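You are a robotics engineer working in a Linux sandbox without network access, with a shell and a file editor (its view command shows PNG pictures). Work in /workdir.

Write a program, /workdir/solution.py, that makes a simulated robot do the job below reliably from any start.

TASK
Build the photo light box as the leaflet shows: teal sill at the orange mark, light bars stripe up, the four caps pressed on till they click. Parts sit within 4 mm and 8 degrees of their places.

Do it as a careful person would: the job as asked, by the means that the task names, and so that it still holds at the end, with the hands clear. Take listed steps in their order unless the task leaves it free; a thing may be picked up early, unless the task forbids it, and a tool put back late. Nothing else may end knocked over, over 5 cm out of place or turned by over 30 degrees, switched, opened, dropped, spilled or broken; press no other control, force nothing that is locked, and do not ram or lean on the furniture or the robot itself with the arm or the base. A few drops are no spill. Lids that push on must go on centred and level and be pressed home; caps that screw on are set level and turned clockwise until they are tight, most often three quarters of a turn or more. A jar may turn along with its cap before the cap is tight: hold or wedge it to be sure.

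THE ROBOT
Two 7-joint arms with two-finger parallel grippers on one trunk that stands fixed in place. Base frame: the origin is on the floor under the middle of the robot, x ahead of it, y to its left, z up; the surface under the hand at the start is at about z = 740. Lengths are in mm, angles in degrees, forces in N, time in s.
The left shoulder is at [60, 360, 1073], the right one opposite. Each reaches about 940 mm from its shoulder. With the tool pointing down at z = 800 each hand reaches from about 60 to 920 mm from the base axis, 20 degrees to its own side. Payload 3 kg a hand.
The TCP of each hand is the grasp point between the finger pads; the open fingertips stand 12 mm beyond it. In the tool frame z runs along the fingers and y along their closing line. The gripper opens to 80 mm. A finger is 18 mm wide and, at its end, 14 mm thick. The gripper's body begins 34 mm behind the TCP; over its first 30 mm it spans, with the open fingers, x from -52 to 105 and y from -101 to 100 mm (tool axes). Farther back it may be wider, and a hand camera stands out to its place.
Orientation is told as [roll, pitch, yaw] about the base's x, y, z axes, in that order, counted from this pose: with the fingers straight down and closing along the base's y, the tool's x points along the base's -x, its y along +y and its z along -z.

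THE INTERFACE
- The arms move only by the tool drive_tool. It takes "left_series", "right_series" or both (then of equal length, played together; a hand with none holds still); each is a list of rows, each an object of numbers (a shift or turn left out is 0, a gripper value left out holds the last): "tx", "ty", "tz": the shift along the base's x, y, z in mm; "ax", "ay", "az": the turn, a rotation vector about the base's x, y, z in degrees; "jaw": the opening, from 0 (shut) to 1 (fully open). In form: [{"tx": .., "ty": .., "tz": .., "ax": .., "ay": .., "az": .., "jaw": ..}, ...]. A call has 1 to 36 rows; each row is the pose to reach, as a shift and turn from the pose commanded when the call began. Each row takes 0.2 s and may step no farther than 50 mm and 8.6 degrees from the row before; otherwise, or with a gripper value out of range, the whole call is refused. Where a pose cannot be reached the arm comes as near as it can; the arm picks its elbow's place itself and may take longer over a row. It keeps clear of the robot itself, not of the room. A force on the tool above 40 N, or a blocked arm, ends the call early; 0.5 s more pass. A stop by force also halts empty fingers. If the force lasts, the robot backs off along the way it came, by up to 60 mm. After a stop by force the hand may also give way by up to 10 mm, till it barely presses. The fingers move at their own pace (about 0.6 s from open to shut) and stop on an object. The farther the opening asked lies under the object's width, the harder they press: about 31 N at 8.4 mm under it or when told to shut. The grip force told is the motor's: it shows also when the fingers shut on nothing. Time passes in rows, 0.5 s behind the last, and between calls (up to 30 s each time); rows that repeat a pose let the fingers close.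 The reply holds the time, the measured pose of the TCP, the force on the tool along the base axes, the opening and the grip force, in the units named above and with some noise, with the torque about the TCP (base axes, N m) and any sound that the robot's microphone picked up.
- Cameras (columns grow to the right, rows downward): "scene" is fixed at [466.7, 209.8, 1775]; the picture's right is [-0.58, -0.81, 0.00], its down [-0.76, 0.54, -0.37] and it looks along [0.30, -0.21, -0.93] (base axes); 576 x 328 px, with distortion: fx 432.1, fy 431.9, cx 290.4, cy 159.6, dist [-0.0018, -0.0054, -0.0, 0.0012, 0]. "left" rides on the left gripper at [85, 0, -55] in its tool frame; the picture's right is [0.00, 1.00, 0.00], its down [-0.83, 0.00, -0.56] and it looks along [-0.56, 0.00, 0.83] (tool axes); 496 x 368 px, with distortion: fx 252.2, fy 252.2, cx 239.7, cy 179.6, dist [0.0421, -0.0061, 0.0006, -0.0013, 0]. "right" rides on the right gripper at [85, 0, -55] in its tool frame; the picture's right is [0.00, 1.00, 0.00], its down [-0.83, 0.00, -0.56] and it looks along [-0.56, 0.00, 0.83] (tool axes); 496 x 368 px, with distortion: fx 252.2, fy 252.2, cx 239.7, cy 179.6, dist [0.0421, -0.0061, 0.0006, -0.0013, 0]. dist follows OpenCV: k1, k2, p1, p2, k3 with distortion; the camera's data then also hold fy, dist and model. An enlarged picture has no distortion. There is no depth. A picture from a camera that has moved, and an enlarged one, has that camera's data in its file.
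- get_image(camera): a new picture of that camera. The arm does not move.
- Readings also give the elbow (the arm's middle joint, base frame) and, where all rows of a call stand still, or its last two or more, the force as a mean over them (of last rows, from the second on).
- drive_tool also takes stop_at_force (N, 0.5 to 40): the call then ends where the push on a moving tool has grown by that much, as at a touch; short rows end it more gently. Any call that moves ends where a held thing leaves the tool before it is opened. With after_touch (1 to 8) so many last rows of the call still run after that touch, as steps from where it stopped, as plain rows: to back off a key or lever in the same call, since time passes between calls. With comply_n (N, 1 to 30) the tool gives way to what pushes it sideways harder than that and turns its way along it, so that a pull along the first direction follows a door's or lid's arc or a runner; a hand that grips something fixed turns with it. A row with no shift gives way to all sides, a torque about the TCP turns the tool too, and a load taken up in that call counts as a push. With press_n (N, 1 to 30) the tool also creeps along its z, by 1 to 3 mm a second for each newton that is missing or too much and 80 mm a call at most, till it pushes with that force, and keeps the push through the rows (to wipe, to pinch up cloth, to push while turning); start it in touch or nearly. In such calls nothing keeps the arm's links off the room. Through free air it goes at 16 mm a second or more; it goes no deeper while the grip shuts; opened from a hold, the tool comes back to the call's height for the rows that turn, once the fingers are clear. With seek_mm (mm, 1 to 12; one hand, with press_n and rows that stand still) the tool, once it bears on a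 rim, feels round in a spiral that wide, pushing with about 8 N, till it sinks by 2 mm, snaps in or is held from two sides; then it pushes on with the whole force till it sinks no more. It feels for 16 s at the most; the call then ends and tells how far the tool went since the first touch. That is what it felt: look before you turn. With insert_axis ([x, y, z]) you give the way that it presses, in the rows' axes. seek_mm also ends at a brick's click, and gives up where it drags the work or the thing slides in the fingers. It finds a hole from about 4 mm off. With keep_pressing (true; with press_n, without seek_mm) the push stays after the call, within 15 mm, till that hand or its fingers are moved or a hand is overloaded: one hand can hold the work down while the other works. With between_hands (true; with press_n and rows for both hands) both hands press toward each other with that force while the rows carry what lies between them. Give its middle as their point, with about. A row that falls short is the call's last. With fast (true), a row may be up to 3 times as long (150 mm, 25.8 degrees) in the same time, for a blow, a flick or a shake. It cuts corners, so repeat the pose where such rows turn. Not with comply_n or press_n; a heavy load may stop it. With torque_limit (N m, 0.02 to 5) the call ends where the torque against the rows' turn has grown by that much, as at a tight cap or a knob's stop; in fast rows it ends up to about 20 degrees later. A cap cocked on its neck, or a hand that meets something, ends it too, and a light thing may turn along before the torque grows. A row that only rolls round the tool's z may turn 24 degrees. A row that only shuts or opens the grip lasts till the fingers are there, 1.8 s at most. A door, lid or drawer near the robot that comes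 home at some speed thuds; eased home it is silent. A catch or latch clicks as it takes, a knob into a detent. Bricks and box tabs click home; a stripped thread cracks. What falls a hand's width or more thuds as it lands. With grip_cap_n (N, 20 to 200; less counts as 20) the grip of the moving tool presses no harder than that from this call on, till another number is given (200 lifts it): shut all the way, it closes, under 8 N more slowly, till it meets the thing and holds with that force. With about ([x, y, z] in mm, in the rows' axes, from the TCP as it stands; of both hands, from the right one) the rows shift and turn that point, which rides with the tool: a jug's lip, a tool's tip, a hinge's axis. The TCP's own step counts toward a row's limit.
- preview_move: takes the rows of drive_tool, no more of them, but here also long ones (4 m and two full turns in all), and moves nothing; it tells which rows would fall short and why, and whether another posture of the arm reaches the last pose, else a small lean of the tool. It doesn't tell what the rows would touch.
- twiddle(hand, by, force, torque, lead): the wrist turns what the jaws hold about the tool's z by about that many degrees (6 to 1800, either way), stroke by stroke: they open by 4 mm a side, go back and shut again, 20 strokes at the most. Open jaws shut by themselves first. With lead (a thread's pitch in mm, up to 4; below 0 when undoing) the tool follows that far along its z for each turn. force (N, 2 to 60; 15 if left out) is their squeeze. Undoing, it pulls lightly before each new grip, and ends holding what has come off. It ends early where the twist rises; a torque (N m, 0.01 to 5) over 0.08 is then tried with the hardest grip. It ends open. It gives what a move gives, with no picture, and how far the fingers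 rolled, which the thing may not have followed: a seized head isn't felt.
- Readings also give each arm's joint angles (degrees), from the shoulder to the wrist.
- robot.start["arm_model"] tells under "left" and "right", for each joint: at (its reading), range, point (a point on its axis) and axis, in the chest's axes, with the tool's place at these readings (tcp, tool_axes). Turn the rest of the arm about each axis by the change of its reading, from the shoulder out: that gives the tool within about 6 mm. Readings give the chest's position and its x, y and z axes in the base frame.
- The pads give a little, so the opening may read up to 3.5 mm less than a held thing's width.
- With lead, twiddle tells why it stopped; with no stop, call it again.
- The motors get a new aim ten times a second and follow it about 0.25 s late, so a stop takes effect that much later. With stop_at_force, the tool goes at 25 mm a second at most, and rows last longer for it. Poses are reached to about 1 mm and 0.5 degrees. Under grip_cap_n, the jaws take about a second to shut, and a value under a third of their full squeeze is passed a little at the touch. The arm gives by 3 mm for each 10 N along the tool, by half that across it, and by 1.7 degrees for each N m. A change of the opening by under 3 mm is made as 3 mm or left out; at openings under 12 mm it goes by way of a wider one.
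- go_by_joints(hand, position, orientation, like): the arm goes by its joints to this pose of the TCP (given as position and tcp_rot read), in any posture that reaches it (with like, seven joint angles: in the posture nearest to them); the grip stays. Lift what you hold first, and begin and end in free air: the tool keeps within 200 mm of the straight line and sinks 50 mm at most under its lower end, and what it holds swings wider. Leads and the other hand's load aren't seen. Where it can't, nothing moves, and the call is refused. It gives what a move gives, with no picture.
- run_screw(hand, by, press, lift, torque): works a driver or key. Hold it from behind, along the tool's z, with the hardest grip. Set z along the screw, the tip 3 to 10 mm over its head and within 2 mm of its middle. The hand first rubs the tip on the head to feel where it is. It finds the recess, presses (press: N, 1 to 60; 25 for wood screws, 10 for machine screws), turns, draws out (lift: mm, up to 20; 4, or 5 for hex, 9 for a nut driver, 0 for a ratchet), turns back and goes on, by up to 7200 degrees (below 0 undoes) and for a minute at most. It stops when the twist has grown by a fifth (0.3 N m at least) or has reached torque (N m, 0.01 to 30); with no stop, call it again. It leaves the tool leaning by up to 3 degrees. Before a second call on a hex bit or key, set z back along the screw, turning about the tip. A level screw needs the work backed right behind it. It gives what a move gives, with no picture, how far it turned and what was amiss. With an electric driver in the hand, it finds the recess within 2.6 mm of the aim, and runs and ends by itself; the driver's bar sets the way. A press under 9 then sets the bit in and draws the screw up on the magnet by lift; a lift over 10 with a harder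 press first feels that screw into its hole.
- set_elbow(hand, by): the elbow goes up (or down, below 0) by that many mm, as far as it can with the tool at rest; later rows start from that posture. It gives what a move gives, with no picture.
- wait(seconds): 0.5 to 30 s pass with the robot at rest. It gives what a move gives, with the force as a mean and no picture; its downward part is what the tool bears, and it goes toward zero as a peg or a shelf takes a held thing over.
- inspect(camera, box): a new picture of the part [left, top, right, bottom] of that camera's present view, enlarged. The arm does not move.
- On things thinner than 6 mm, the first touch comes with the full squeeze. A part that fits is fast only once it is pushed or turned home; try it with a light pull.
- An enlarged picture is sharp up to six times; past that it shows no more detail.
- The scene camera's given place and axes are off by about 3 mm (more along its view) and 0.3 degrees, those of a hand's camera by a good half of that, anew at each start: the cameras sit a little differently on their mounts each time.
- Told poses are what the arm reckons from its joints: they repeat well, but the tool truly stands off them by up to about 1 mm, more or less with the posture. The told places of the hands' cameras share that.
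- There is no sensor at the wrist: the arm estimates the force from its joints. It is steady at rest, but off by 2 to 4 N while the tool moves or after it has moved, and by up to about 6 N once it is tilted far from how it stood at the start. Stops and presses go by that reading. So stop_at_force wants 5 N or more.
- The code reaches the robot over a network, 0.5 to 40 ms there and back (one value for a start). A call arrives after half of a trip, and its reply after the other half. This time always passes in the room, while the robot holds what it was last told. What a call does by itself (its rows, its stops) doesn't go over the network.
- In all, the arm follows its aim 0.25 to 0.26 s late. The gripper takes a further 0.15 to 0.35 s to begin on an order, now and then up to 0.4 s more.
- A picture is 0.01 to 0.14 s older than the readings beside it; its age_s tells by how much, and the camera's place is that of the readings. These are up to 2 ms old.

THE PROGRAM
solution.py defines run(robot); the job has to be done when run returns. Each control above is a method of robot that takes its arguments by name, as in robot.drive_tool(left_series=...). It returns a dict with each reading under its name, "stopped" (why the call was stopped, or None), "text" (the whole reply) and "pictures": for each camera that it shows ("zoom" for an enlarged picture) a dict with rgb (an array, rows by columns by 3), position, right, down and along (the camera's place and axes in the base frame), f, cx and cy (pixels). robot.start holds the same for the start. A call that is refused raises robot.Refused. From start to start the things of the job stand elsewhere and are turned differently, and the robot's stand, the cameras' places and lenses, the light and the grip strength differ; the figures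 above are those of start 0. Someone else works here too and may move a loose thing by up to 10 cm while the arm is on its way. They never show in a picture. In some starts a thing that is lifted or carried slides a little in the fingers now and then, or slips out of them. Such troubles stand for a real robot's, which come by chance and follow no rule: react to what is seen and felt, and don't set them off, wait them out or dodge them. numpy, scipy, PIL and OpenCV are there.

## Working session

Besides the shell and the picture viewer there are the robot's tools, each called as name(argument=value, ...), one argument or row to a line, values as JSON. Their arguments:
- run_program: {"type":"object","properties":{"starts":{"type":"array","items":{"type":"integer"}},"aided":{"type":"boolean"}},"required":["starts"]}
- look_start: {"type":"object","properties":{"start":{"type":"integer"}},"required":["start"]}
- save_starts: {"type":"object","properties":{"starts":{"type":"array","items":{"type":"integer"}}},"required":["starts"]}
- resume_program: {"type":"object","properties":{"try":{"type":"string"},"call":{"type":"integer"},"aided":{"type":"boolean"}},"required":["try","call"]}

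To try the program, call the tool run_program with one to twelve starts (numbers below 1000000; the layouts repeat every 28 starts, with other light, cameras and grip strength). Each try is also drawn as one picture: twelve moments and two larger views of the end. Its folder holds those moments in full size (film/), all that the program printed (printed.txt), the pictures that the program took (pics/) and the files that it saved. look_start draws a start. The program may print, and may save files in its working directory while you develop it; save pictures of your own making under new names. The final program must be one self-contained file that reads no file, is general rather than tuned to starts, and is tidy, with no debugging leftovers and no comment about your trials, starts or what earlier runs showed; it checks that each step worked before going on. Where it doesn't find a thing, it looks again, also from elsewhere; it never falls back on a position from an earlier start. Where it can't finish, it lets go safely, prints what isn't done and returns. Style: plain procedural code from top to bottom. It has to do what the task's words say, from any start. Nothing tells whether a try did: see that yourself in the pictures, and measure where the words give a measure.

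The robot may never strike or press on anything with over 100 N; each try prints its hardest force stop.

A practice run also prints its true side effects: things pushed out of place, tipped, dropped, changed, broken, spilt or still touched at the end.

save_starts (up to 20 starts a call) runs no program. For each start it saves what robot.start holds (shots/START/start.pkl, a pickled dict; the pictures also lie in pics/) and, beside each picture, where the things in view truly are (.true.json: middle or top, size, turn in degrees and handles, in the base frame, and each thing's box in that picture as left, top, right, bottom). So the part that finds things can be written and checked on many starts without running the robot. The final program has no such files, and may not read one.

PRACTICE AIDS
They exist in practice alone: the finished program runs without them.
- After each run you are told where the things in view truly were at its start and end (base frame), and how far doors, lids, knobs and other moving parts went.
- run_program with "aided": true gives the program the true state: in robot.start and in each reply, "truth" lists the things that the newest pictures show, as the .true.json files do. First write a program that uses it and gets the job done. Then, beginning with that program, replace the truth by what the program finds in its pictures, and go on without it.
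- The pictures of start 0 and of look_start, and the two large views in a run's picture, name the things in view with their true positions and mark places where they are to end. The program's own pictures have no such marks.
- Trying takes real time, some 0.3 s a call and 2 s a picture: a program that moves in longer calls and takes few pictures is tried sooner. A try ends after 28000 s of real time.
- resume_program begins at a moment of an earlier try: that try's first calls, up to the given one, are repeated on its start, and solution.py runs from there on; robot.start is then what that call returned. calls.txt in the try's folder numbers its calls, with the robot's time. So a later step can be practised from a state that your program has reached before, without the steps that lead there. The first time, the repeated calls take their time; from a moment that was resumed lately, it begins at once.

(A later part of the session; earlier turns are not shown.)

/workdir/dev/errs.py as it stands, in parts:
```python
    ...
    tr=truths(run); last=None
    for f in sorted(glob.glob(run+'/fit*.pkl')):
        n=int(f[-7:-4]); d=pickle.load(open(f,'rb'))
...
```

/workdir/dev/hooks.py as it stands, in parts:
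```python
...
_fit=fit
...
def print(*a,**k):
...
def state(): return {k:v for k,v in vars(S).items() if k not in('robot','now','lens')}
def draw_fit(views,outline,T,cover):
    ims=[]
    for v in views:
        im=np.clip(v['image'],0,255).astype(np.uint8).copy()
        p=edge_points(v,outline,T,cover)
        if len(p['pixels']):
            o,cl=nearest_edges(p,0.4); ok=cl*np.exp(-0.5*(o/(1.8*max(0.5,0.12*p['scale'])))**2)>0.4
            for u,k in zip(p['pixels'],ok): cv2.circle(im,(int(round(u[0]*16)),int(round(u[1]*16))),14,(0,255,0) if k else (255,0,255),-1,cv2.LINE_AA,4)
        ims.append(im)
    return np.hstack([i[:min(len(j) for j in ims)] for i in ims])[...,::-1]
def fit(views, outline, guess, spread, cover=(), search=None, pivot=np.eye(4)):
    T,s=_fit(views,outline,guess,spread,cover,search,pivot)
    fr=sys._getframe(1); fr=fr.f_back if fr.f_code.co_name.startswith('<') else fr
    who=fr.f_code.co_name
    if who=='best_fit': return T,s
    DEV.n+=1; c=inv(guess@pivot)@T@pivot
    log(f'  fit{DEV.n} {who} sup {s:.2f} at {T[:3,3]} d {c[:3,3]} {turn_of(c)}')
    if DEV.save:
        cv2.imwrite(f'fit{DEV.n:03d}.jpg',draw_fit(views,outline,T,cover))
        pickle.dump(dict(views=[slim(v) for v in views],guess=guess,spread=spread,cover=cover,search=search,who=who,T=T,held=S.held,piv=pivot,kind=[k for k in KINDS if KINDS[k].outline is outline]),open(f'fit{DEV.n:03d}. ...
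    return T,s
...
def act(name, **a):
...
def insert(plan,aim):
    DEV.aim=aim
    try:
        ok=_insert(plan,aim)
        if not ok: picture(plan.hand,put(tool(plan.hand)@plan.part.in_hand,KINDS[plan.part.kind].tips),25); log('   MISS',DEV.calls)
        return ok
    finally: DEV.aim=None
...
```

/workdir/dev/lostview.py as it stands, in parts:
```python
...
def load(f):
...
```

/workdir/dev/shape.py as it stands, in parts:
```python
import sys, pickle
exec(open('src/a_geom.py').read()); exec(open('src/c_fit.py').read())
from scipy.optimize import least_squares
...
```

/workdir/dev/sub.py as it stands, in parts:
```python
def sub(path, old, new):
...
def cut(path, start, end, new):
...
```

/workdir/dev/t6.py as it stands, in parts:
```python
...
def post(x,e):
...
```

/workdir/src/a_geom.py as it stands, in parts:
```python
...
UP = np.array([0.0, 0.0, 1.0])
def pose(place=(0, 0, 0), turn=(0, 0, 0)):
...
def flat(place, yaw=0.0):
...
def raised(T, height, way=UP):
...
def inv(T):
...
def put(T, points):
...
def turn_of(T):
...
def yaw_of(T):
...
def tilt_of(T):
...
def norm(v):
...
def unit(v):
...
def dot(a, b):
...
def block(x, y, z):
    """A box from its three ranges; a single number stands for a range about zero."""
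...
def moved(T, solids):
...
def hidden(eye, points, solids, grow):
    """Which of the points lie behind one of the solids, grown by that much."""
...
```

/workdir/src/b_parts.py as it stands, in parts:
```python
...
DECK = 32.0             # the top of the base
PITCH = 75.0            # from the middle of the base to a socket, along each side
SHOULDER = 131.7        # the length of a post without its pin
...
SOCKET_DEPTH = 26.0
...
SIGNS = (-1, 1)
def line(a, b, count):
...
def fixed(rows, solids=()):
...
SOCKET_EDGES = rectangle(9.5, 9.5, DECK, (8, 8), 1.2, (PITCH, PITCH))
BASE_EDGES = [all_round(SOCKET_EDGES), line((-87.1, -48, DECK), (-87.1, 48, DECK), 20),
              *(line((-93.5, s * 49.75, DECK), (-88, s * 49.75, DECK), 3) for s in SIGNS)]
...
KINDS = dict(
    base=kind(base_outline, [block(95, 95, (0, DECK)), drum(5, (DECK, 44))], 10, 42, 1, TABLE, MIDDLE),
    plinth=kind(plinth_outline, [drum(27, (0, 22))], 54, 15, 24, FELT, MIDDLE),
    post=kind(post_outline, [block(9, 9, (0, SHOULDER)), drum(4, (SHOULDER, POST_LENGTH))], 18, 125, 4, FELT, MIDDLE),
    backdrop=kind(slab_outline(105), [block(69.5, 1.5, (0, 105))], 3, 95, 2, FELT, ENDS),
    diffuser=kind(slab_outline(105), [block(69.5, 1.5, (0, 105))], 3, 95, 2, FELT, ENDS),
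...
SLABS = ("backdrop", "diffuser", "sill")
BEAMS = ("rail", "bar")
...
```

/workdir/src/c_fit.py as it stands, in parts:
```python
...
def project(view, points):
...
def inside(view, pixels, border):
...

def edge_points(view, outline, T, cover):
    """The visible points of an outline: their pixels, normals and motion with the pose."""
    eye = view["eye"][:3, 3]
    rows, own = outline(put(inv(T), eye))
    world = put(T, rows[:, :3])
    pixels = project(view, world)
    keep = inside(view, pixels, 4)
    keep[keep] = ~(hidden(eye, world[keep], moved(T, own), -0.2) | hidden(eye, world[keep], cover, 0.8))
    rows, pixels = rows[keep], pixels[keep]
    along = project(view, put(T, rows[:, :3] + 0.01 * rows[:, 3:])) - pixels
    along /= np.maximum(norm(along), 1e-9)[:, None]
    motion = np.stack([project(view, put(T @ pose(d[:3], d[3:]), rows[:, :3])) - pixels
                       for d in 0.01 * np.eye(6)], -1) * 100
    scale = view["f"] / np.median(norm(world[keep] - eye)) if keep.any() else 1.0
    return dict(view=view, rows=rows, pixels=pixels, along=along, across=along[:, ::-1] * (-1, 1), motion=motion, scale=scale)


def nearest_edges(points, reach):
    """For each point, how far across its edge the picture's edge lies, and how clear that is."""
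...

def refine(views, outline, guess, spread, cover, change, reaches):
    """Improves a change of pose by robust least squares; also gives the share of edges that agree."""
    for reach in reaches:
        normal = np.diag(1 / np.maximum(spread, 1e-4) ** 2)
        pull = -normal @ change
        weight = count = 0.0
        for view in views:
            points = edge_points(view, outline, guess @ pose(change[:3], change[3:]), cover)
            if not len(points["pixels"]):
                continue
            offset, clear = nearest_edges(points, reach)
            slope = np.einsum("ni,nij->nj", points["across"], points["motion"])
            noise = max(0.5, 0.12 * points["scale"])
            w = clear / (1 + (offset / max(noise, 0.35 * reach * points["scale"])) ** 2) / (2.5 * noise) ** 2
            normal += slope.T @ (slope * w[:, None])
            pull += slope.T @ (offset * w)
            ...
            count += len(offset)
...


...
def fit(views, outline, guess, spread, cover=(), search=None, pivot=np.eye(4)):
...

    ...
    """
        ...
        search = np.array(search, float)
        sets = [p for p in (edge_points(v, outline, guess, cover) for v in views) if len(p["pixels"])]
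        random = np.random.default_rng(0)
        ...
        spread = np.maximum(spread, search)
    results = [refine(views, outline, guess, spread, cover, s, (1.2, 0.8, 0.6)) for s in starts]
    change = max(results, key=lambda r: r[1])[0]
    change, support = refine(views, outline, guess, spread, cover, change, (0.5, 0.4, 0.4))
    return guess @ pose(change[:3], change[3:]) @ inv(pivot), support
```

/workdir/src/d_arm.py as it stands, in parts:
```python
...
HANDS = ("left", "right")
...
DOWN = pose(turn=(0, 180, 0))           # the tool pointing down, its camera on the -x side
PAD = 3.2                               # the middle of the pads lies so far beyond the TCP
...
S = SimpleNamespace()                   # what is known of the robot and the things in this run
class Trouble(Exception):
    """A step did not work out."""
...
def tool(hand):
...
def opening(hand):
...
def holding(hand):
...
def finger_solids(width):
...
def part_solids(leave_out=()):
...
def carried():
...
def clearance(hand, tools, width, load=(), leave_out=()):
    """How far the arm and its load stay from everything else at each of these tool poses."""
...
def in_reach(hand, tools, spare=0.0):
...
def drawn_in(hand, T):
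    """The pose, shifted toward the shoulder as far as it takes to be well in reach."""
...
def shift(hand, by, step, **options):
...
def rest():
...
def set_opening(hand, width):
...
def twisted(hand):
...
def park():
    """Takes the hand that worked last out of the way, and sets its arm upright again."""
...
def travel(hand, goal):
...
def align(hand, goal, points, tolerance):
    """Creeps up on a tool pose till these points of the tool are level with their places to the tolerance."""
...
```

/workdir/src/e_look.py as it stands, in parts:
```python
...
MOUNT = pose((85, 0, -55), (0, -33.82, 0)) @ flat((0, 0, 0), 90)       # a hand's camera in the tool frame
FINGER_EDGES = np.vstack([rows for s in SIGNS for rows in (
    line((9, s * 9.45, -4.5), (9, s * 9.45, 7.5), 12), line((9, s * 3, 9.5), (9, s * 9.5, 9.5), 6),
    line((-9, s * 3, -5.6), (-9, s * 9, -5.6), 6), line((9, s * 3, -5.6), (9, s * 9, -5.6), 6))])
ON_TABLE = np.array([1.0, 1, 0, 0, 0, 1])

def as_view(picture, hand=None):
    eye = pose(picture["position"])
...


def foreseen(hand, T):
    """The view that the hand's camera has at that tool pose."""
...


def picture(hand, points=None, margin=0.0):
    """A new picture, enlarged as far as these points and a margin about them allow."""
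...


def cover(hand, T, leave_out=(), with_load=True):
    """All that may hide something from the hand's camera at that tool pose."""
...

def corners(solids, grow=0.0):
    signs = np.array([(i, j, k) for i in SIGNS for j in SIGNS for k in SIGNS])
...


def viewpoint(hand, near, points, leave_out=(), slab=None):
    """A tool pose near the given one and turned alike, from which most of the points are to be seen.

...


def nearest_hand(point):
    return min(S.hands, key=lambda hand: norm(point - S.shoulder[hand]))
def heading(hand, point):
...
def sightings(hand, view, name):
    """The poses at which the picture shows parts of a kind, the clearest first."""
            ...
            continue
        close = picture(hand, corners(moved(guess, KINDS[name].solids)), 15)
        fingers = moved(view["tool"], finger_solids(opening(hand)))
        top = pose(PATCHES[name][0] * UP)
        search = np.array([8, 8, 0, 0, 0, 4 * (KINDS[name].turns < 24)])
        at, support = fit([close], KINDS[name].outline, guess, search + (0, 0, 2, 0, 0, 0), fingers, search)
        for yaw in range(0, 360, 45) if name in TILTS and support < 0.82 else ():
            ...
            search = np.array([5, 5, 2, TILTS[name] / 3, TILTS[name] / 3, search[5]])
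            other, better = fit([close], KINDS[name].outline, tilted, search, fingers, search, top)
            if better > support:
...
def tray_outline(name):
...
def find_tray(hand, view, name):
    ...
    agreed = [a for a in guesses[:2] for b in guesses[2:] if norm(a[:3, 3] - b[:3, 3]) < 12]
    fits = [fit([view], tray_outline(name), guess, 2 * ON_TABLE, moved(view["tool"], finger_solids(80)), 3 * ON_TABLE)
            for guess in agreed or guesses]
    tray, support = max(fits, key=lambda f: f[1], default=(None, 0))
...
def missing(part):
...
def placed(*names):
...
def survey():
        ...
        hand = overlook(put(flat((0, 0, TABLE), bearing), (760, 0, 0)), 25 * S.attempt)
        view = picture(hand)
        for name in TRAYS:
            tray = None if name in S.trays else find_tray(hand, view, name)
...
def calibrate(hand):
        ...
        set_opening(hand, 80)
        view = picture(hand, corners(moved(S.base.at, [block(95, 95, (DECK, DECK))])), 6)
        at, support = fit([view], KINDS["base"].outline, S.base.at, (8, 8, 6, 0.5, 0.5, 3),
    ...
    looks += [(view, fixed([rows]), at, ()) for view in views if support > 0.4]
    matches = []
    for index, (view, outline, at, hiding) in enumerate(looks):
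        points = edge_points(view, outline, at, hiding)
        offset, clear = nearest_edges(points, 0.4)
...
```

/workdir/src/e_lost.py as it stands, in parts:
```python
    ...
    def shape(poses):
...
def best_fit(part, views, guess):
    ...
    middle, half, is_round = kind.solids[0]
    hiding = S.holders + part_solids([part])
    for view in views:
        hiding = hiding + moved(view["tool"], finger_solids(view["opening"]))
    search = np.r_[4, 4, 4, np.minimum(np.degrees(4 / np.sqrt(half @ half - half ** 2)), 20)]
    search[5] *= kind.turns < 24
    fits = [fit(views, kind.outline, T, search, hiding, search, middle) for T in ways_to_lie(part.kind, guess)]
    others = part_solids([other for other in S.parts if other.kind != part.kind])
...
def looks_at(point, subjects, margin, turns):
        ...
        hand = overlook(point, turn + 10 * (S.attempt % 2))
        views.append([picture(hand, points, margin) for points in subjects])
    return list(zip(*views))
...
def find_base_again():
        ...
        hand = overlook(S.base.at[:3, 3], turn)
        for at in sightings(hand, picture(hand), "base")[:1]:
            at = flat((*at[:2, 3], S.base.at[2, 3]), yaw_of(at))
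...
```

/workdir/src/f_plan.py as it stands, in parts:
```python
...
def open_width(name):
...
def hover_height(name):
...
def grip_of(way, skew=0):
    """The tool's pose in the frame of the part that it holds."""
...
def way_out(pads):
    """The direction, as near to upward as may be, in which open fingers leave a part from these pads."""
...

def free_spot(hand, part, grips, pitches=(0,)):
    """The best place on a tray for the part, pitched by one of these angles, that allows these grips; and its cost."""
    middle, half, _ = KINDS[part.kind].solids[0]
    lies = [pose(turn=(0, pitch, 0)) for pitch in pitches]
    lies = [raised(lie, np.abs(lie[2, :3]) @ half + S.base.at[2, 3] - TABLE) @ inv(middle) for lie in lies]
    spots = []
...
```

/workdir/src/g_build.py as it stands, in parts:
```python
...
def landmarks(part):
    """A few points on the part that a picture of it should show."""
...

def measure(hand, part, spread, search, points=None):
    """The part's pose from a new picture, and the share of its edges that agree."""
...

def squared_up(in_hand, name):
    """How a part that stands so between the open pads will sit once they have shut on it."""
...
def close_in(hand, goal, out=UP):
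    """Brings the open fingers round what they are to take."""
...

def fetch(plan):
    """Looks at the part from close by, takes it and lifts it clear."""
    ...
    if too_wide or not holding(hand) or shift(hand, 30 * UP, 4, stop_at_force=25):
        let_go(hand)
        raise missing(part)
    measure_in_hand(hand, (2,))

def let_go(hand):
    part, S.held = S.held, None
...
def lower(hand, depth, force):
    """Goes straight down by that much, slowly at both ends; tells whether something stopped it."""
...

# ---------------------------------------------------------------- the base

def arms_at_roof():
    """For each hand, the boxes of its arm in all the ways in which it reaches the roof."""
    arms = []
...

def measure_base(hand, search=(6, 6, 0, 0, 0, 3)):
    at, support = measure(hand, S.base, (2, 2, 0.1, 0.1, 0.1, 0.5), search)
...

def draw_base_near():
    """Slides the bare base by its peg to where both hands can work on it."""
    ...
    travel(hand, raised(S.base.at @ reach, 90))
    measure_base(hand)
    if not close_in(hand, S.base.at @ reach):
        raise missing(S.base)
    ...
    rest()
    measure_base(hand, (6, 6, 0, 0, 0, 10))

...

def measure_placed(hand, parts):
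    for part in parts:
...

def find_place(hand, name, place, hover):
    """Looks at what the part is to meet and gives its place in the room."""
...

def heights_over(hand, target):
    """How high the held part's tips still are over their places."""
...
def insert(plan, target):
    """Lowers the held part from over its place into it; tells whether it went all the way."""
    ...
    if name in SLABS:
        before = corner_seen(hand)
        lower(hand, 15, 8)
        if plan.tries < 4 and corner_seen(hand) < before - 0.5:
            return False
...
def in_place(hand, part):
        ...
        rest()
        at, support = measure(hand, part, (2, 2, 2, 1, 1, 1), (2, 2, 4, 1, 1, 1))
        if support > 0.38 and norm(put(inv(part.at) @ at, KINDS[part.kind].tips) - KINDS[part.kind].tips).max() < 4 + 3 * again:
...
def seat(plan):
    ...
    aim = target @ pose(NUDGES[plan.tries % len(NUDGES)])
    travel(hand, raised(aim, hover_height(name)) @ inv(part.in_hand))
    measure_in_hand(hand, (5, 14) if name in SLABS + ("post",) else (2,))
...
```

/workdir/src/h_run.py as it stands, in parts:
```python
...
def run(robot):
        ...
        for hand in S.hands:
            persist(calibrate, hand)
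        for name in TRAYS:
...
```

```bash
cd /workdir && cat > /tmp/a.py <<'E'
exec(open('/workdir/dev/errs.py').read().split('def truths')[0])
import json
from PIL import Image
np.set_printoptions(precision=2)
run='/workdir/runs/021_start6'
vars(S).update(pickle.load(open(run+'/state_673.pkl','rb')))
for h in HANDS: c=inv(MOUNT)@S.mount[h]; print(h,c[:3,3],turn_of(c))
base=flat((697.45,3.85,740),yaw_of(S.base.at)); print(S.base.at[:3,3],yaw_of(base))
J={int(l.split()[0]):l for l in open(run+'/joints.txt')}
tr=[l.split()[:2] for l in open(run+'/truth.txt')]
for n in (72,81,91,105,115,129):
    call=int([c for c,f in tr if f==f'fit{n}'][-1])
    f=glob.glob(f'{run}/pics/{call:03d}_*.json')[0]; j=json.load(open(f))
    l=J[max(k for k in J if k<call)]; print(n,f.split('/')[-1],l.strip()[:170])
    eye=pose(j['position']); eye[:3,:3]=Rotation.from_matrix(np.c_[j['right'],j['down'],j['along']]).as_matrix()
    T=eye@inv(MOUNT); T[:3,3]=ast.literal_eval(re.search(r'\[.*?\]',l)[0])
    for h in HANDS:
        v=dict(image=np.array(Image.open(f[:-4]+'png').convert('RGB')).astype(np.float32),eye=T@S.mount[h],f=j['f'],cx=j['cx'],cy=j['cy'],dist=j.get('dist'))
        at,s=fit([v],KINDS['base'].outline,base,(5,5,5,1,1,2),(),(5,5,5,1,1,1))
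        c=inv(v['eye'])@base@inv(at)@v['eye']; print('  ',h,round(s,2),at[:3,3],turn_of(inv(base)@at),'cam',c[:3,3],turn_of(c))
E
python3 /tmp/a.py
```

```text
left [-0.22 -0.38  2.51] [ 0.03  0.23 -0.1 ]
right [ 0.21  2.52 -3.35] [-0.14  0.12 -0.05]
[697.42   3.65 740.01] 171.04250016902105Traceback (most recent call last):
  File "/tmp/a.py", line 13, in <module>
    f=glob.glob(f'{run}/pics/{call:03d}_*.json')[0]; j=json.load(open(f))
      ~~~~~~~~~~~~~~~~~~~~~~~~~~~~~~~~~~~~~~~~~~^^^
IndexError: list index out of range
```

```bash
cd /workdir && cat >> dev/errs.py <<'E'
E
cat > dev/pics.py <<'E'
exec(open('/workdir/dev/errs.py').read().split('def truths')[0])
import json
from PIL import Image
np.set_printoptions(precision=2)
def call_pics(run):
    calls=[int(l.split()[0]) for l in open(run+'/calls.txt') if l.split()[-1] in('inspect','get_image')]
    fs=sorted(glob.glob(run+'/pics/*.json'),key=lambda f:int(f.split('/')[-1].split('_')[0]))
    fs=[f for f in fs if not f.split('/')[-1].startswith('000')]
    return dict(zip(calls,fs))
def load_view(run,call,mount):
    f=call_pics(run)[call]; j=json.load(open(f))
    J={int(l.split()[0]):l for l in open(run+'/joints.txt')}; l=J[max(k for k in J if k<call)]
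    eye=pose(j['position']); eye[:3,:3]=Rotation.from_matrix(np.c_[j['right'],j['down'],j['along']]).as_matrix()
    T=eye@inv(MOUNT)
    return dict(image=np.array(Image.open(f[:-4]+'png').convert('RGB')).astype(np.float32),eye=T@mount,tool=T,f=j['f'],cx=j['cx'],cy=j['cy'],dist=j.get('dist')),l
E
cat > /tmp/a.py <<'E'
exec(open('/workdir/dev/pics.py').read())
run='/workdir/runs/021_start6'
vars(S).update(pickle.load(open(run+'/state_673.pkl','rb')))
base=flat((697.45,3.85,740),yaw_of(S.base.at)); print(len(call_pics(run)))
tr=[l.split()[:2] for l in open(run+'/truth.txt')]
for n in (72,81,91,105,115,129):
    call=int([c for c,f in tr if f==f'fit{n}'][-1])
    for h in HANDS:
        v,l=load_view(run,call,S.mount[h])
        if h=='left': print(n,l.strip()[:170])
        at,s=fit([v],KINDS['base'].outline,base,(5,5,5,1,1,2),(),(5,5,5,1,1,1))
        c=inv(v['eye'])@base@inv(at)@v['eye']; print('  ',h,round(s,2),at[:3,3],turn_of(inv(base)@at),'cam',c[:3,3],turn_of(c))
E
python3 /tmp/a.py
```

```text
437
72 544 wait [782.2, 68.2, 951.2] [-0.1, -10.3, -9.3] [24.8, 43.7, -3.4, 74.1, 0.1, 52.2, 13.2] [0.6, -1.5, -1.0] 17.8
   left 0.89 [697.48   5.98 738.04] [-0.53  0.15 -0.16] cam [ 0.12  1.44 -0.41] [ 0.15 -0.26 -0.49]
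   right 0.89 [696.18   6.43 744.18] [-0.39  0.36 -0.31] cam [-0.73 -1.24  5.23] [ 0.35 -0.06 -0.5 ]
81 594 wait [774.6, 76.7, 961.1] [0.0, -10.3, -9.6] [24.6, 40.8, -3.4, 77.6, 0.0, 51.6, 12.6] [-0.8, 0.1, 0.0] 17.8
   left 0.92 [697.41   6.09 737.96] [-0.38  0.06 -0.2 ] cam [-0.59  1.34 -0.81] [ 0.06 -0.13 -0.41]
   right 0.92 [696.12   6.49 744.12] [-0.23  0.25 -0.36] cam [-1.52 -1.37  4.73] [ 0.25  0.09 -0.41]
91 618 wait [757.5, -79.5, 950.3] [-0.3, -10.2, -9.2] [15.8, 39.2, 9.3, 81.8, -14.7, 51.6, 40.2] [1.5, -1.6, -2.1] 17.8
   left 0.82 [699.09   4.05 733.77] [-0.06  0.09  0.25] cam [-0.1   3.38 -5.57] [ 0.1  -0.22  0.13]
   right 0.82 [698.09   4.45 739.78] [-0.17  0.3   0.21] cam [ 0.13  0.75 -0.02] [ 0.3  -0.26  0.03]
105 686 wait [626.3, 127.9, 936.6] [0.3, -30.5, -8.9] [46.7, 16.5, -25.7, 132.8, -14.8, 2.8, 29.7] [1.8, -0.1, -2.7] 17.8
   left 0.74 [696.48   3.99 738.05] [-0.25  0.11 -0.28] cam [-0.05  2.03 -0.03] [ 0.12  0.15 -0.34]
   right 0.76 [693.59   3.95 742.89] [-0.15  0.54 -0.5 ] cam [-0.66  0.76  4.9 ] [ 0.55  0.39 -0.35]
115 716 wait [600.9, 63.5, 925.3] [0.0, -30.5, -9.8] [57.3, 19.3, -30.0, 131.1, -18.9, 3.5, 40.0] [1.4, -1.9, -1.2] 17.8
   left 0.74 [696.51   4.03 738.41] [-0.22  0.11 -0.32] cam [-0.44  2.1   0.2 ] [ 0.11  0.2  -0.33]
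   right 0.75 [693.05   4.66 744.1 ] [-0.18  0.27 -0.45] cam [-1.02 -0.84  5.95] [ 0.27  0.32 -0.36]
129 786 wait [598.9, -49.9, 961.3] [-0.2, -20.7, -9.2] [32.9, 14.5, -1.8, 121.3, -26.0, 30.8, 61.3] [0.3, -1.1, -2.4] 17.8
   left 0.65 [700.07   4.41 734.37] [ 0.08 -0.01  0.21] cam [-0.62  2.9  -5.45] [-0.01 -0.13  0.19]
   right 0.66 [697.86   4.76 740.61] [0.08 0.17 0.1 ] cam [-0.98  0.06  0.37] [ 0.17 -0.04  0.13]
```

```bash
cd /workdir && cat > /tmp/b.py <<'E'
exec(open('/workdir/dev/errs.py').read().split('def truths')[0])
np.set_printoptions(precision=2)
for run in sys.argv[1:]:
  out=[]; bases=[]
  for f in sorted(glob.glob(run+'/fit*.pkl')):
    d=pickle.load(open(f,'rb'))
    if d['who']!='measure' or not d['kind']: continue
    k=d['kind'][0]; vs=[dict(v,image=v['image'].astype(np.float32)) for v in d['views']]
    side='L' if vs[0]['tool'][1,3]>0 else 'R'
    if k=='base':
        at,s=fit(vs,KINDS[k].outline,d['guess'],(2,2,1.5,0.3,0.3,0.5),d['cover'],(6,6,2,0,0,3),d['piv'])
        bases.append(f"{at[2,3]:.1f}/{tilt_of(at):.1f}({s:.2f})")
    if k=='post' and d['held'] is not None and d['held'].kind in SLABS+BEAMS:
        at,s=fit(vs,KINDS[k].outline,d['guess'],(2,2,2,0.5,0.5,1),d['cover'],(4,4,2,0,0,0),d['piv'])
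        out.append((d['held'].kind,put(d['T'],SHOULDER*UP),put(at,SHOULDER*UP),s,norm((at[:3,3]-vs[0]['eye'][:3,3])[:2])))
  print(run,'base z',' '.join(bases))
  for a,b in zip(out[::2],out[1::2]):
    print(f"  {a[0]:9} old z {a[1][2]:.1f} {b[1][2]:.1f} dist {norm((a[1]-b[1])[:2]):.1f} | new z {a[2][2]:.1f} {b[2][2]:.1f} dist {norm((a[2]-b[2])[:2]):.1f} sup {a[3]:.2f} {b[3]:.2f} off {a[4]:.0f} {b[4]:.0f} mid shift {norm((a[2]+b[2]-a[1]-b[1])[:2])/2:.2f}")
E
OMP_NUM_THREADS=1 python3 /tmp/b.py runs/017_start6 runs/017_start4 runs/017_start18 runs/017_start7
```

```text
runs/017_start6 base z 740.0/0.1(0.94) 740.1/0.1(0.95) 740.0/0.1(0.94) 738.8/0.2(0.92) 738.1/0.2(0.91) 739.6/0.0(0.90) 738.7/0.2(0.91) 740.1/0.1(0.93) 739.9/0.2(0.94)
  backdrop  old z 877.5 877.6 dist 149.2 | new z 875.5 875.4 dist 151.2 sup 0.77 0.83 off 48 186 mid shift 1.28
  diffuser  old z 877.3 877.6 dist 149.9 | new z 875.6 877.3 dist 150.0 sup 0.82 0.91 off 52 188 mid shift 0.38
  diffuser  old z 877.4 877.6 dist 150.1 | new z 875.1 876.1 dist 151.4 sup 0.75 0.80 off 52 190 mid shift 1.01
  sill      old z 877.3 877.5 dist 149.8 | new z 874.6 876.5 dist 150.9 sup 0.80 0.86 off 83 126 mid shift 0.67
  sill      old z 877.1 877.3 dist 149.9 | new z 874.9 876.1 dist 151.0 sup 0.80 0.89 off 79 101 mid shift 0.39
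  rail      old z 877.2 877.3 dist 150.2 | new z 875.8 877.6 dist 149.8 sup 0.78 0.88 off 73 189 mid shift 0.20
  rail      old z 877.2 877.1 dist 150.6 | new z 876.3 877.1 dist 150.5 sup 0.82 0.85 off 74 192 mid shift 0.15
  bar       old z 877.2 877.3 dist 151.3 | new z 877.7 877.4 dist 151.3 sup 0.91 0.81 off 44 185 mid shift 0.17
  bar       old z 877.3 877.1 dist 151.5 | new z 877.8 877.0 dist 151.8 sup 0.92 0.84 off 104 207 mid shift 0.11
runs/017_start4 base z 739.5/0.0(0.94) 739.6/0.1(0.94) 739.6/0.2(0.89) 739.4/0.1(0.93) 739.1/0.1(0.92) 738.3/0.2(0.93) 738.5/0.2(0.93)
  backdrop  old z 877.1 877.1 dist 150.4 | new z 876.0 875.8 dist 151.7 sup 0.86 0.79 off 70 216 mid shift 1.03
  diffuser  old z 877.0 876.9 dist 149.0 | new z 875.5 876.1 dist 149.2 sup 0.85 0.88 off 81 226 mid shift 0.79
  diffuser  old z 876.6 876.6 dist 149.2 | new z 874.3 875.8 dist 149.4 sup 0.79 0.90 off 64 205 mid shift 0.75
  diffuser  old z 877.1 876.9 dist 149.6 | new z 874.4 876.1 dist 149.9 sup 0.79 0.84 off 48 189 mid shift 0.59
  sill      old z 876.8 876.6 dist 150.3 | new z 875.1 876.4 dist 150.8 sup 0.82 0.85 off 77 119 mid shift 0.28
  rail      old z 876.5 876.5 dist 149.2 | new z 875.6 876.0 dist 149.6 sup 0.84 0.85 off 73 199 mid shift 0.39
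  rail      old z 876.8 876.8 dist 149.7 | new z 876.7 876.5 dist 150.0 sup 0.72 0.90 off 66 182 mid shift 0.14
  bar       old z 876.7 876.8 dist 151.6 | new z 877.7 877.0 dist 151.5 sup 0.96 0.41 off 48 193 mid shift 0.46
  bar       old z 876.5 876.7 dist 151.3 | new z 876.4 876.0 dist 152.1 sup 0.89 0.81 off 107 220 mid shift 0.52
runs/017_start18 base z 739.8/0.1(0.95) 739.8/0.2(0.96) 739.6/0.1(0.94) 739.7/0.1(0.89) 739.3/0.1(0.96) 739.7/0.1(0.91) 739.5/0.1(0.97)
  backdrop  old z 877.3 877.4 dist 150.7 | new z 876.0 876.6 dist 151.3 sup 0.80 0.86 off 41 182 mid shift 0.49
  diffuser  old z 877.2 877.2 dist 150.2 | new z 875.1 876.3 dist 150.5 sup 0.84 0.86 off 51 194 mid shift 0.56
  diffuser  old z 877.3 877.3 dist 150.6 | new z 875.5 877.2 dist 150.3 sup 0.87 0.90 off 51 195 mid shift 0.20
  sill      old z 877.0 877.3 dist 150.6 | new z 876.1 877.6 dist 150.6 sup 0.84 0.84 off 78 129 mid shift 0.22
  sill      old z 877.1 877.4 dist 150.8 | new z 877.5 877.6 dist 150.6 sup 0.88 0.82 off 122 156 mid shift 0.19
  rail      old z 877.2 877.2 dist 150.5 | new z 875.9 877.2 dist 150.3 sup 0.80 0.89 off 71 193 mid shift 0.21
  rail      old z 876.9 877.3 dist 150.6 | new z 875.5 877.5 dist 150.2 sup 0.77 0.93 off 68 190 mid shift 0.18
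  bar       old z 877.3 877.3 dist 150.5 | new z 878.3 877.2 dist 150.7 sup 0.92 0.92 off 62 178 mid shift 0.15
  bar       old z 877.2 876.8 dist 151.3 | new z 876.7 876.4 dist 151.7 sup 0.89 0.84 off 123 236 mid shift 0.55
runs/017_start7 base z 739.9/0.1(0.94) 740.1/0.1(0.95) 740.1/0.1(0.89) 739.7/0.0(0.96) 739.9/0.1(0.93) 739.7/0.1(0.92) 739.9/0.1(0.93)
  backdrop  old z 877.7 877.5 dist 150.9 | new z 877.4 876.8 dist 151.8 sup 0.85 0.88 off 86 232 mid shift 0.52
  diffuser  old z 877.4 877.6 dist 150.4 | new z 876.3 877.4 dist 150.5 sup 0.79 0.88 off 35 169 mid shift 0.18
  diffuser  old z 877.4 877.6 dist 150.5 | new z 876.0 878.1 dist 150.0 sup 0.79 0.91 off 35 169 mid shift 0.14
  sill      old z 877.2 877.5 dist 150.7 | new z 876.4 877.6 dist 150.8 sup 0.78 0.83 off 76 133 mid shift 0.20
  rail      old z 877.2 877.5 dist 150.4 | new z 876.9 877.1 dist 150.8 sup 0.80 0.87 off 63 181 mid shift 0.25
  rail      old z 877.3 877.6 dist 150.2 | new z 876.4 877.4 dist 150.3 sup 0.77 0.84 off 63 180 mid shift 0.21
  bar       old z 877.6 877.6 dist 151.2 | new z 877.2 878.2 dist 150.3 sup 0.88 0.81 off 125 238 mid shift 0.34
  bar       old z 877.3 877.2 dist 151.5 | new z 877.0 877.4 dist 151.1 sup 0.85 0.80 off 103 202 mid shift 0.13
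```

```bash
cd /workdir && cat > /tmp/c.py <<'E'
exec(open('/workdir/dev/errs.py').read().split('def truths')[0])
np.set_printoptions(precision=2)
R=[]
for run in sys.argv[1:]:
  for f in sorted(glob.glob(run+'/fit*.pkl')):
    d=pickle.load(open(f,'rb'))
    if d['who'] not in('measure','calibrate') or d['kind']!=['base']: continue
    vs=[dict(v,image=v['image'].astype(np.float32)) for v in d['views']]
    inner=fixed(BASE_EDGES[:1])
    at,s=fit(vs,inner,d['T'],(2,2,1.5,0.2,0.2,0.5),d['cover'],None,d['piv'])
    p=edge_points(vs[0],inner,at,d['cover'])
    if len(p['rows'])<90: continue
    eye=put(inv(at),vs[0]['eye'][:3,3])
    for side in range(4):
        T=at@flat((0,0,0),90*side); e=put(inv(T),vs[0]['eye'][:3,3])
        p=edge_points(vs[0],fixed([line((95,-80,DECK),(95,80,DECK),30)]),T,d['cover'])
        if len(p['rows'])<10 or e[0]>95: continue
        o,c=nearest_edges(p,2.0); sl=np.einsum('ni,ni->n',p['across'],p['motion'][:,:,0])
        R.append(((95-e[0])/(e[2]-DECK),np.median(o/sl)))
R=np.array(R)
for a in np.arange(0,1.6,0.15):
    m=(R[:,0]>=a)&(R[:,0]<a+0.15)
    if m.any(): print(f'{a:.2f}',m.sum(),np.median(R[m,1]).round(2),R[m,1].std().round(2))
E
OMP_NUM_THREADS=1 python3 /tmp/c.py runs/017_* runs/014_*
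```

```text
0.00 56 0.11 0.13
0.15 78 0.06 0.15
0.30 83 0.03 0.18
0.45 58 0.14 0.18
0.60 84 0.07 0.17
0.75 59 0.11 0.16
0.90 20 0.03 0.22
1.05 2 0.4 0.17
1.20 4 0.15 0.08
```

```bash
cd /workdir && cp -r src /workdir/dev/src_bak1 && cat > /tmp/e.py <<'E'
exec(open('/workdir/dev/sub.py').read())
f='src/c_fit.py'
sub(f,'def edge_points(view, outline, T, cover):','def edge_points(view, outline, T):')
sub(f,'hidden(eye, world[keep], cover, 0.8))','hidden(eye, world[keep], view["cover"], 0.8))')
sub(f,'def refine(views, outline, guess, spread, cover, change, reaches):','def refine(views, outline, guess, spread, change, reaches):')
sub(f,'guess @ pose(change[:3], change[3:]), cover)','guess @ pose(change[:3], change[3:]))')
sub(f,'def fit(views, outline, guess, spread, cover=(), search=None','def fit(views, outline, guess, spread, search=None')
sub(f,'edge_points(v, outline, guess, cover)','edge_points(v, outline, guess)')
sub(f,'spread, cover, s, (1.2','spread, s, (1.2')
sub(f,'spread, cover, change, (0.5','spread, change, (0.5')

f='src/e_look.py'
cut(f,'def as_view(','def foreseen','''def as_view(shot):
    eye = pose(shot["position"])
    eye[:3, :3] = Rotation.from_matrix(np.c_[shot["right"], shot["down"], shot["along"]]).as_matrix()
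    return dict(image=shot["rgb"].astype(np.float32), eye=eye, f=shot["f"], cx=shot["cx"], cy=shot["cy"],
                dist=shot.get("dist"))


''')
cut(f,'def picture(','def corners','''def cover(hand, T, subjects):
    """All that may hide the subjects from the hand's camera at that tool pose."""
    load = [] if any(part is S.held for part in subjects) else carried()
    return S.holders + part_solids(subjects) + moved(T, finger_solids(opening(hand)) + load)


def picture(hand, subjects, points=None, margin=0.0):
    """A new picture of some parts, enlarged as far as these points and a margin about them allow."""
    view = foreseen(hand, tool(hand))
    size = np.array(view["image"].shape[1::-1])
    low, high = np.zeros(2), size * 1.0
    if points is not None:
        pixels = project(view, points)
        border = margin * view["f"] / norm(points - view["eye"][:3, 3])[:, None]
        low, high = np.clip((pixels - border).min(0), 0, size), np.clip((pixels + border).max(0), 0, size)
    half = size / 2 * np.clip(((high - low) / size).max(), 1 / 6, 1)
    if half[0] > 0.45 * size[0]:
        view = as_view(act("get_image", camera=hand)["pictures"][hand])
    else:
        middle = np.clip((low + high) / 2, half, size - half)
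        box = [int(v) for v in np.r_[middle - half, middle + half].round()]
        view = as_view(act("inspect", camera=hand, box=box)["pictures"]["zoom"])
    T = view["eye"] @ inv(MOUNT)
    T[:3, 3] = S.now[hand + "_position"]
    return dict(view, tool=T, eye=T @ S.mount[hand], opening=opening(hand), cover=cover(hand, T, subjects))


''')
cut(f,'def viewpoint(','def nearest_hand','''def viewpoint(hand, near, points, subjects, slab=None, shun=None):
    """A tool pose near the given one and turned alike, from which most of the points are to be seen.

    slab: the pose of a thin plate that must not be seen edge on; shun: a pose to keep well aside from.
    """
    steps = (0, -30, 30, -60, 60, -100, 100)
    shifts = np.array([(x, y, z) for x in steps for y in steps for z in (0, 25, 50, 90)], float)
    shifts = shifts[np.argsort(norm(shifts), kind="stable")]
    poses = np.array([pose(s + S.attempt % 3 * np.array([-8, 8, 12])) @ near for s in shifts])
    usable = in_reach(hand, poses, 2) & (clearance(hand, poses, opening(hand), carried()) > 10)
    if slab is not None:
        usable &= np.abs((inv(slab) @ poses @ S.mount[hand])[:, 1, 3]) > 25
    if shun is not None:
        ray = unit(points.mean(0) - (shun @ S.mount[hand])[:3, 3])
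        usable &= norm(np.cross(poses[:, :3, 3] - shun[:3, 3], ray)) > 55
    best, most = None, -np.inf
    for T, length in zip(poses[usable], norm(shifts[usable])):
        if 1 - length / 400 < most:
            break
        view = foreseen(hand, T)
        seen = inside(view, project(view, points), 18)
        seen[seen] = ~hidden(view["eye"][:3, 3], points[seen], cover(hand, T, subjects), 1.5)
        if seen.mean() - length / 400 > most:
            best, most = T, seen.mean() - length / 400
    if best is None:
        raise Trouble(f"the {hand} hand has no place to look from")
    return best


''')
sub(f,'''        close = picture(hand, corners(moved(guess, KINDS[name].solids)), 15)
        fingers = moved(view["tool"], finger_solids(opening(hand)))
''','''        close = picture(hand, S.parts, corners(moved(guess, KINDS[name].solids)), 15)
''')
sub(f,'(0, 0, 2, 0, 0, 0), fingers, search)','(0, 0, 2, 0, 0, 0), search)')
sub(f,'tilted, search, fingers, search, top)','tilted, search, search, top)')
sub(f,'''    fits = [fit([view], tray_outline(name), guess, 2 * ON_TABLE, moved(view["tool"], finger_solids(80)), 3 * ON_TABLE)
            for guess in agreed or guesses]''','''    fits = [fit([view], tray_outline(name), guess, 2 * ON_TABLE, 3 * ON_TABLE) for guess in agreed or guesses]''')
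s=open(f).read().replace('view = picture(hand)\n','view = picture(hand, S.parts)\n'); open(f,'w').write(s)
cut(f,'        view = picture(hand, corners(moved(S.base.at, [block(95','    matches = []','''        view = picture(hand, [S.base], corners(moved(S.base.at, [block(95, 95, (DECK, DECK))])), 6)
        at, support = fit([view], KINDS["base"].outline, S.base.at, (8, 8, 6, 0.5, 0.5, 3), (10, 10, 5, 0, 0, 2))
        if support < 0.5 or any(norm(at[:2, 3] - T[:2, 3]) > 16 for _, _, T in looks):
            raise missing(S.base)
        looks.append((view, KINDS["base"].outline, at))
    rows = FINGER_EDGES + np.sign(FINGER_EDGES) * (0, opening(hand) / 2, 0, 0, 0, 0)
    views = [dict(picture(hand, [], put(tool(hand), rows[s * rows[:, 1] > 0, :3]), 8), cover=[]) for s in SIGNS]
    at, support = fit(views, fixed([rows]), views[0]["tool"], (4, 4, 4, 0.4, 0.4, 0.4), (5, 5, 5, 0, 0, 0))
    looks += [(view, fixed([rows]), at) for view in views if support > 0.4]
''')
sub(f,'(view, outline, at, hiding) in enumerate(looks)','(view, outline, at) in enumerate(looks)')
sub(f,'edge_points(view, outline, at, hiding)','edge_points(view, outline, at)')

f='src/e_lost.py'
sub(f,'''    hiding = S.holders + part_solids([part])
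    for view in views:
        hiding = hiding + moved(view["tool"], finger_solids(view["opening"]))
''','')
sub(f,'T, search, hiding, search, middle)','T, search, search, middle)')
sub(f,'picture(hand, points, margin) for points','picture(hand, [], points, margin) for points')
sub(f,'sightings(hand, picture(hand), "base")','sightings(hand, picture(hand, S.parts), "base")')

f='src/g_build.py'
cut(f,'def measure(hand','def squared_up','''def look(hand, part, margin=8):
    return picture(hand, [part], landmarks(part), margin)


def measure(part, views, spread, search):
    """The part's pose from pictures of it, and the share of its edges that agree."""
    pivot = pose((0 if part.kind in SLABS else KINDS[part.kind].grip_height) * UP)
    return fit(views, KINDS[part.kind].outline, part.at, spread, search, pivot)


def near_tip(part):
    """The tip of the held part that is nearest to the hand's camera."""
    return max(KINDS[part.kind].tips, key=lambda tip: put(part.in_hand, tip)[0])


def upper_corner(part):
    return near_tip(part) + 2 * KINDS[part.kind].solids[0][1][2] * UP


def measure_in_hand(hand, slides=(2,), swings=(0,)):
    """Finds how the held part sits between the pads: as before, or slid down and swung by about these amounts."""
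    part, kind = S.held, KINDS[S.held.kind]
    guesses = [raised(tool(hand) @ pose(PAD * UP, (0, swing, 0)) @ pose(-PAD * UP) @ part.in_hand, -slide)
               for slide in slides for swing in swings]
    views = [picture(hand, [part], np.vstack([corners(moved(T, kind.solids)) for T in guesses]), 9)]
    if part.kind in SLABS:
        views.append(picture(hand, [part], put(guesses[0], [near_tip(part), upper_corner(part)]), 8))
    elif part.kind == "post":
        views.append(picture(hand, [part], np.array(guesses)[:, :3, 3], 22))
    elif part.kind == "roof":
        views.append(picture(hand, [part], corners(moved(guesses[0], kind.solids[1:])), 9))
    T, pivot = views[0]["tool"], inv(part.in_hand) @ pose(PAD * UP)
    pivot = pose(pivot[:3, 3], (0, 0, yaw_of(pivot)))
    spin = 1.5 if part.kind == "roof" else 0.3
    snug = (0.9, 0.3, 0.6, 0.4, 0.4, spin) if part.kind in SLABS else (0.3, 0.3, 0.3, 0.4, 0.4, spin)
    wide = (1, 0.4, 6, 0.4, 0.4 if part.kind in SLABS else 5, spin)
    at, support = fit(views, kind.outline, T @ part.in_hand, snug, snug, pivot)
    slid, better = max((fit(views, kind.outline, guess, wide, wide, pivot) for guess in guesses), key=lambda f: f[1])
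    part.in_hand = inv(T) @ (slid if better > support + 0.1 else at)


def corner_seen(hand, slides=(0,)):
    """How well the upper corner of the held plate is seen where it would be after each of these slides."""
    corner = upper_corner(S.held)
    edge = fixed([line(corner - (0, 1.2, 0), corner + (0, 1.2, 0), 20)])
    poses = [raised(tool(hand) @ S.held.in_hand, -slide) for slide in slides]
    view = picture(hand, [S.held], np.array([put(T, corner) for T in poses]), 7)
    return np.array([fit([view], edge, T, (0.4, 0.3, 0.4, 0, 0, 0))[1] for T in poses])


def follow_slide(hand):
    """Finds how far the held plate has slid down. Its foot is hard to see over the box, so this goes by its top."""
    slides = np.arange(0, 18, 1.5)
    slide = slides[np.minimum(corner_seen(hand, slides), 0.6).argmax()]
    S.held.in_hand = inv(tool(hand)) @ raised(tool(hand) @ S.held.in_hand, -slide)


''')
cut(f,'def fetch(plan)','def let_go','''def take(hand, part):
    """Shuts the fingers on the part between them and lifts it a little."""
    set_opening(hand, 0)
    part.in_hand = squared_up(inv(tool(hand)) @ part.at, part.kind)
    S.held = part
    if opening(hand) > KINDS[part.kind].width + 6 or not holding(hand) or shift(hand, 30 * UP, 4, stop_at_force=25):
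        let_go(hand)
        raise missing(part)
    measure_in_hand(hand)


def fetch(plan):
    """Looks at the part from close by, takes it and lifts it clear."""
    hand, part, name = plan.hand, plan.part, plan.part.kind
    part.at = part.at @ plan.pick_turn
    reach, out = grip_of(plan.way, plan.skew), way_out(part.at @ plan.way.pads)
    if S.busy == hand and twisted(hand):
        park()
    set_opening(hand, open_width(name))
    stand = raised(part.at @ reach, 60, out)
    travel(hand, viewpoint(hand, stand, landmarks(part), [part], part.at if name in SLABS else None))
    first = look(hand, part, 10)
    at, support = measure(part, [first], part.spread, part.spread)
    if support < 0.45:
        raise missing(part)
    part.at = at
    if not close_in(hand, at @ reach, out):
        raise missing(part)
    second, spread = look(hand, part), np.r_[1.5, 1.5, 1.5, part.spread[3:] / 6]
    if measure(part, [second], spread, spread)[1] < 0.3:
        raise missing(part)
    part.at = part.origin = measure(part, [first, second], spread, spread)[0]
    take(hand, part)


''')
sub(f,'''

# ---------------------------------------------------------------- the base
''','''

def grip_afresh(plan):
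    """Stands the held plate on a tray, lets it settle between the fingers and takes it squarely again."""
    hand, part, reach = plan.hand, plan.part, grip_of(plan.way)
    spot, cost = free_spot(hand, part, [reach], room=30)
    if not np.isfinite(cost):
        return
    travel(hand, raised(spot, 45) @ reach)
    lower(hand, 46, 6)
    set_opening(hand, 11)
    part.at, S.held = spot, None
    align(hand, spot @ reach, [PAD * UP], 1)
    for _ in range(2):
        at, support = measure(part, [look(hand, part, 25)], (12, 2, 1, 2, 0.2, 1), (25, 3, 1, 2, 0, 1))
        if support > 0.45:
            part.at = at
            align(hand, spot @ pose(((inv(spot) @ at)[0, 3], 0, 0)) @ reach, [PAD * UP], 1)
    take(hand, part)


# ---------------------------------------------------------------- the base
''')
cut(f,'def measure_base','def draw_base_near','''def measure_base(hand, turn=3):
    """Measures the base anew; gives its pose as this hand sees it from where it stands."""
    at, support = measure(S.base, [look(hand, S.base)], (2, 2, 1.5, 0.3, 0.3, 0.5), (6, 6, 2, 0, 0, turn))
    if support < 0.4:
        raise missing(S.base)
    S.base.at = flat(at[:3, 3], yaw_of(at))
    return at


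''')
sub(f,'measure_base(hand, (6, 6, 0, 0, 0, 10))','measure_base(hand, turn=10)')
cut(f,'def measure_placed','def find_place','''def measure_placed(hand, parts, near):
    """Measures parts of the box anew, from two sides."""
    points, views = np.vstack([landmarks(part) for part in parts]), []
    for shun in (False, True):
        travel(hand, viewpoint(hand, near, points, parts, shun=tool(hand) if shun else None))
        rest()
        views.append([look(hand, part) for part in parts])
    for part, both in zip(parts, zip(*views)):
        at, support = measure(part, both, (2, 2, 1.5, 0.5, 0.5, 1), (4, 4, 2, 0, 0, 1.5 * (part.kind in BEAMS)))
        if support < 0.3:
            raise missing(S.base)
        part.at = at


def measure_opening(hand):
    """Looks at the rails and bars between which the roof is to go."""
    over = drawn_in(hand, flat(S.base.at[:3, 3], heading(hand, S.base.at[:3, 3])) @ pose((-30, 0, 290)) @ DOWN)
    travel(hand, over)
    set_opening(hand, 80)
    measure_placed(hand, placed(*BEAMS), over)


''')
cut(f,'        measure_base(hand)\n        if name == "plinth"','def heights_over','''        base = measure_base(hand)
        if name == "plinth":
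            return S.base.at @ place
        guess = base @ pose((place[0, 3] - PITCH, place[1, 3] - PITCH, 0))
        at, support = fit([picture(hand, [S.base], rim, 12)], fixed([SOCKET_EDGES]), guess, (1.5, 1.5, 0, 0, 0, 0),
                          (2, 2, 0, 0, 0, 0))
        mouth = put(at if support > 0.6 else guess, (PITCH, PITCH, DECK))
        return flat(mouth - SOCKET_DEPTH * UP, yaw_of(base @ place))
    posts = [min(placed("post"), key=lambda post: norm(post.place[:2, 3] - tip[:2]))
             for tip in put(place, KINDS[name].tips)]
    measure_placed(hand, posts, hover)
    seen = np.array([put(post.at, SHOULDER * UP) for post in posts])
    meant = np.array([put(S.base.at @ post.place, SHOULDER * UP) for post in posts])
    a, b = meant - meant.mean(0), seen - seen.mean(0)
    turn = np.degrees(np.arctan2(np.cross(a, b)[:, 2].sum(), dot(a[:, :2], b[:, :2]).sum()))
    return flat(seen.mean(0), turn) @ pose(-meant.mean(0)) @ S.base.at @ place


''')
sub(f,'before = corner_seen(hand)\n','before = corner_seen(hand)[0]\n')
sub(f,'corner_seen(hand) < before','corner_seen(hand)[0] < before')
sub(f,'measure(hand, part, (2, 2, 2, 1, 1, 1), (2, 2, 4, 1, 1, 1))','measure(part, [look(hand, part)], (2, 2, 2, 1, 1, 1), (2, 2, 4, 1, 1, 1))')
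cut(f,'    travel(hand, raised(aim, hover_height(name)) @ inv(part.in_hand))','    let_go(hand)\n    part.at, part.place','''    aside = 0.3 * (S.base.at - aim)[:3, 3] * (1, 1, 0) * (name == "post")
    travel(hand, pose(aside) @ raised(aim, hover_height(name)) @ inv(part.in_hand))
    if name in SLABS:
        follow_slide(hand)
    else:
        measure_in_hand(hand, (5, 14) if name == "post" else (2,), (0, -8, 8) if plan.tries else (0,))
    plan.tries += 1
    if not insert(plan, aim):
        shift(hand, (hover_height(name) - heights_over(hand, target).mean()) * UP, 8)
        if name in SLABS:
            grip_afresh(plan)
        raise Trouble(f"the {name} did not go in")
''')
f='src/f_plan.py'
sub(f,'def free_spot(hand, part, grips, pitches=(0,)):','def free_spot(hand, part, grips, pitches=(0,), room=14):')
sub(f,'''    middle, half, _ = KINDS[part.kind].solids[0]
    lies =''','''    middle, half, _ = KINDS[part.kind].solids[0]
    half = half + (room - 14, 0, 0)
    lies =''')
f='dev/hooks.py'
sub(f,'def draw_fit(views,outline,T,cover):','def draw_fit(views,outline,T):')
sub(f,'edge_points(v,outline,T,cover)','edge_points(v,outline,T)')
sub(f,'def fit(views, outline, guess, spread, cover=(), search','def fit(views, outline, guess, spread, search')
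sub(f,'_fit(views,outline,guess,spread,cover,search,pivot)','_fit(views,outline,guess,spread,search,pivot)')
sub(f,"if who=='best_fit': return","if who=='best_fit' or (who=='corner_seen' and s<0.3 and len(fr.f_locals['slides'])>1): return")
sub(f,'draw_fit(views,outline,T,cover))','draw_fit(views,outline,T))')
sub(f,'spread=spread,cover=cover,','spread=spread,')
sub(f,'picture(plan.hand,put(','picture(plan.hand,[],put(')
E
python3 /tmp/e.py && grep -n "as_view\|picture(\|measure(" src/*.py | cut -c1-170; dev/build.sh dev/hooks.py dev/x7.py
```

```text
src/e_look.py:10:def as_view(shot):
src/e_look.py:28:def picture(hand, subjects, points=None, margin=0.0):
src/e_look.py:39:        view = as_view(act("get_image", camera=hand)["pictures"][hand])
src/e_look.py:43:        view = as_view(act("inspect", camera=hand, box=box)["pictures"]["zoom"])
src/e_look.py:160:        close = picture(hand, S.parts, corners(moved(guess, KINDS[name].solids)), 15)
src/e_look.py:235:        view = picture(hand, S.parts)
src/e_look.py:263:        view = picture(hand, S.parts)
src/e_look.py:285:        view = picture(hand, [S.base], corners(moved(S.base.at, [block(95, 95, (DECK, DECK))])), 6)
src/e_look.py:291:    views = [dict(picture(hand, [], put(tool(hand), rows[s * rows[:, 1] > 0, :3]), 8), cover=[]) for s in SIGNS]
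src/e_lost.py:155:        views.append([picture(hand, [], points, margin) for points in subjects])
src/e_lost.py:181:        for at in sightings(hand, picture(hand, S.parts), "base")[:1]:
src/g_build.py:11:    return picture(hand, [part], landmarks(part), margin)
src/g_build.py:14:def measure(part, views, spread, search):
src/g_build.py:34:    views = [picture(hand, [part], np.vstack([corners(moved(T, kind.solids)) for T in guesses]), 9)]
src/g_build.py:36:        views.append(picture(hand, [part], put(guesses[0], [near_tip(part), upper_corner(part)]), 8))
src/g_build.py:38:        views.append(picture(hand, [part], np.array(guesses)[:, :3, 3], 22))
src/g_build.py:40:        views.append(picture(hand, [part], corners(moved(guesses[0], kind.solids[1:])), 9))
src/g_build.py:56:    view = picture(hand, [S.held], np.array([put(T, corner) for T in poses]), 7)
src/g_build.py:108:    at, support = measure(part, [first], part.spread, part.spread)
src/g_build.py:115:    if measure(part, [second], spread, spread)[1] < 0.3:
src/g_build.py:117:    part.at = part.origin = measure(part, [first, second], spread, spread)[0]
src/g_build.py:158:        at, support = measure(part, [look(hand, part, 25)], (12, 2, 1, 2, 0.2, 1), (25, 3, 1, 2, 0, 1))
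src/g_build.py:200:    at, support = measure(S.base, [look(hand, S.base)], (2, 2, 1.5, 0.3, 0.3, 0.5), (6, 6, 2, 0, 0, turn))
src/g_build.py:253:        at, support = measure(part, both, (2, 2, 1.5, 0.5, 0.5, 1), (4, 4, 2, 0, 0, 1.5 * (part.kind in BEAMS)))
src/g_build.py:283:        at, support = fit([picture(hand, [S.base], rim, 12)], fixed([SOCKET_EDGES]), guess, (1.5, 1.5, 0, 0, 0, 0),
src/g_build.py:346:        at, support = measure(part, [look(hand, part)], (2, 2, 2, 1, 1, 1), (2, 2, 4, 1, 1, 1))
src/h_run.py:7:    S.lens = {hand: as_view(robot.start["pictures"][hand]) for hand in HANDS}
built
```

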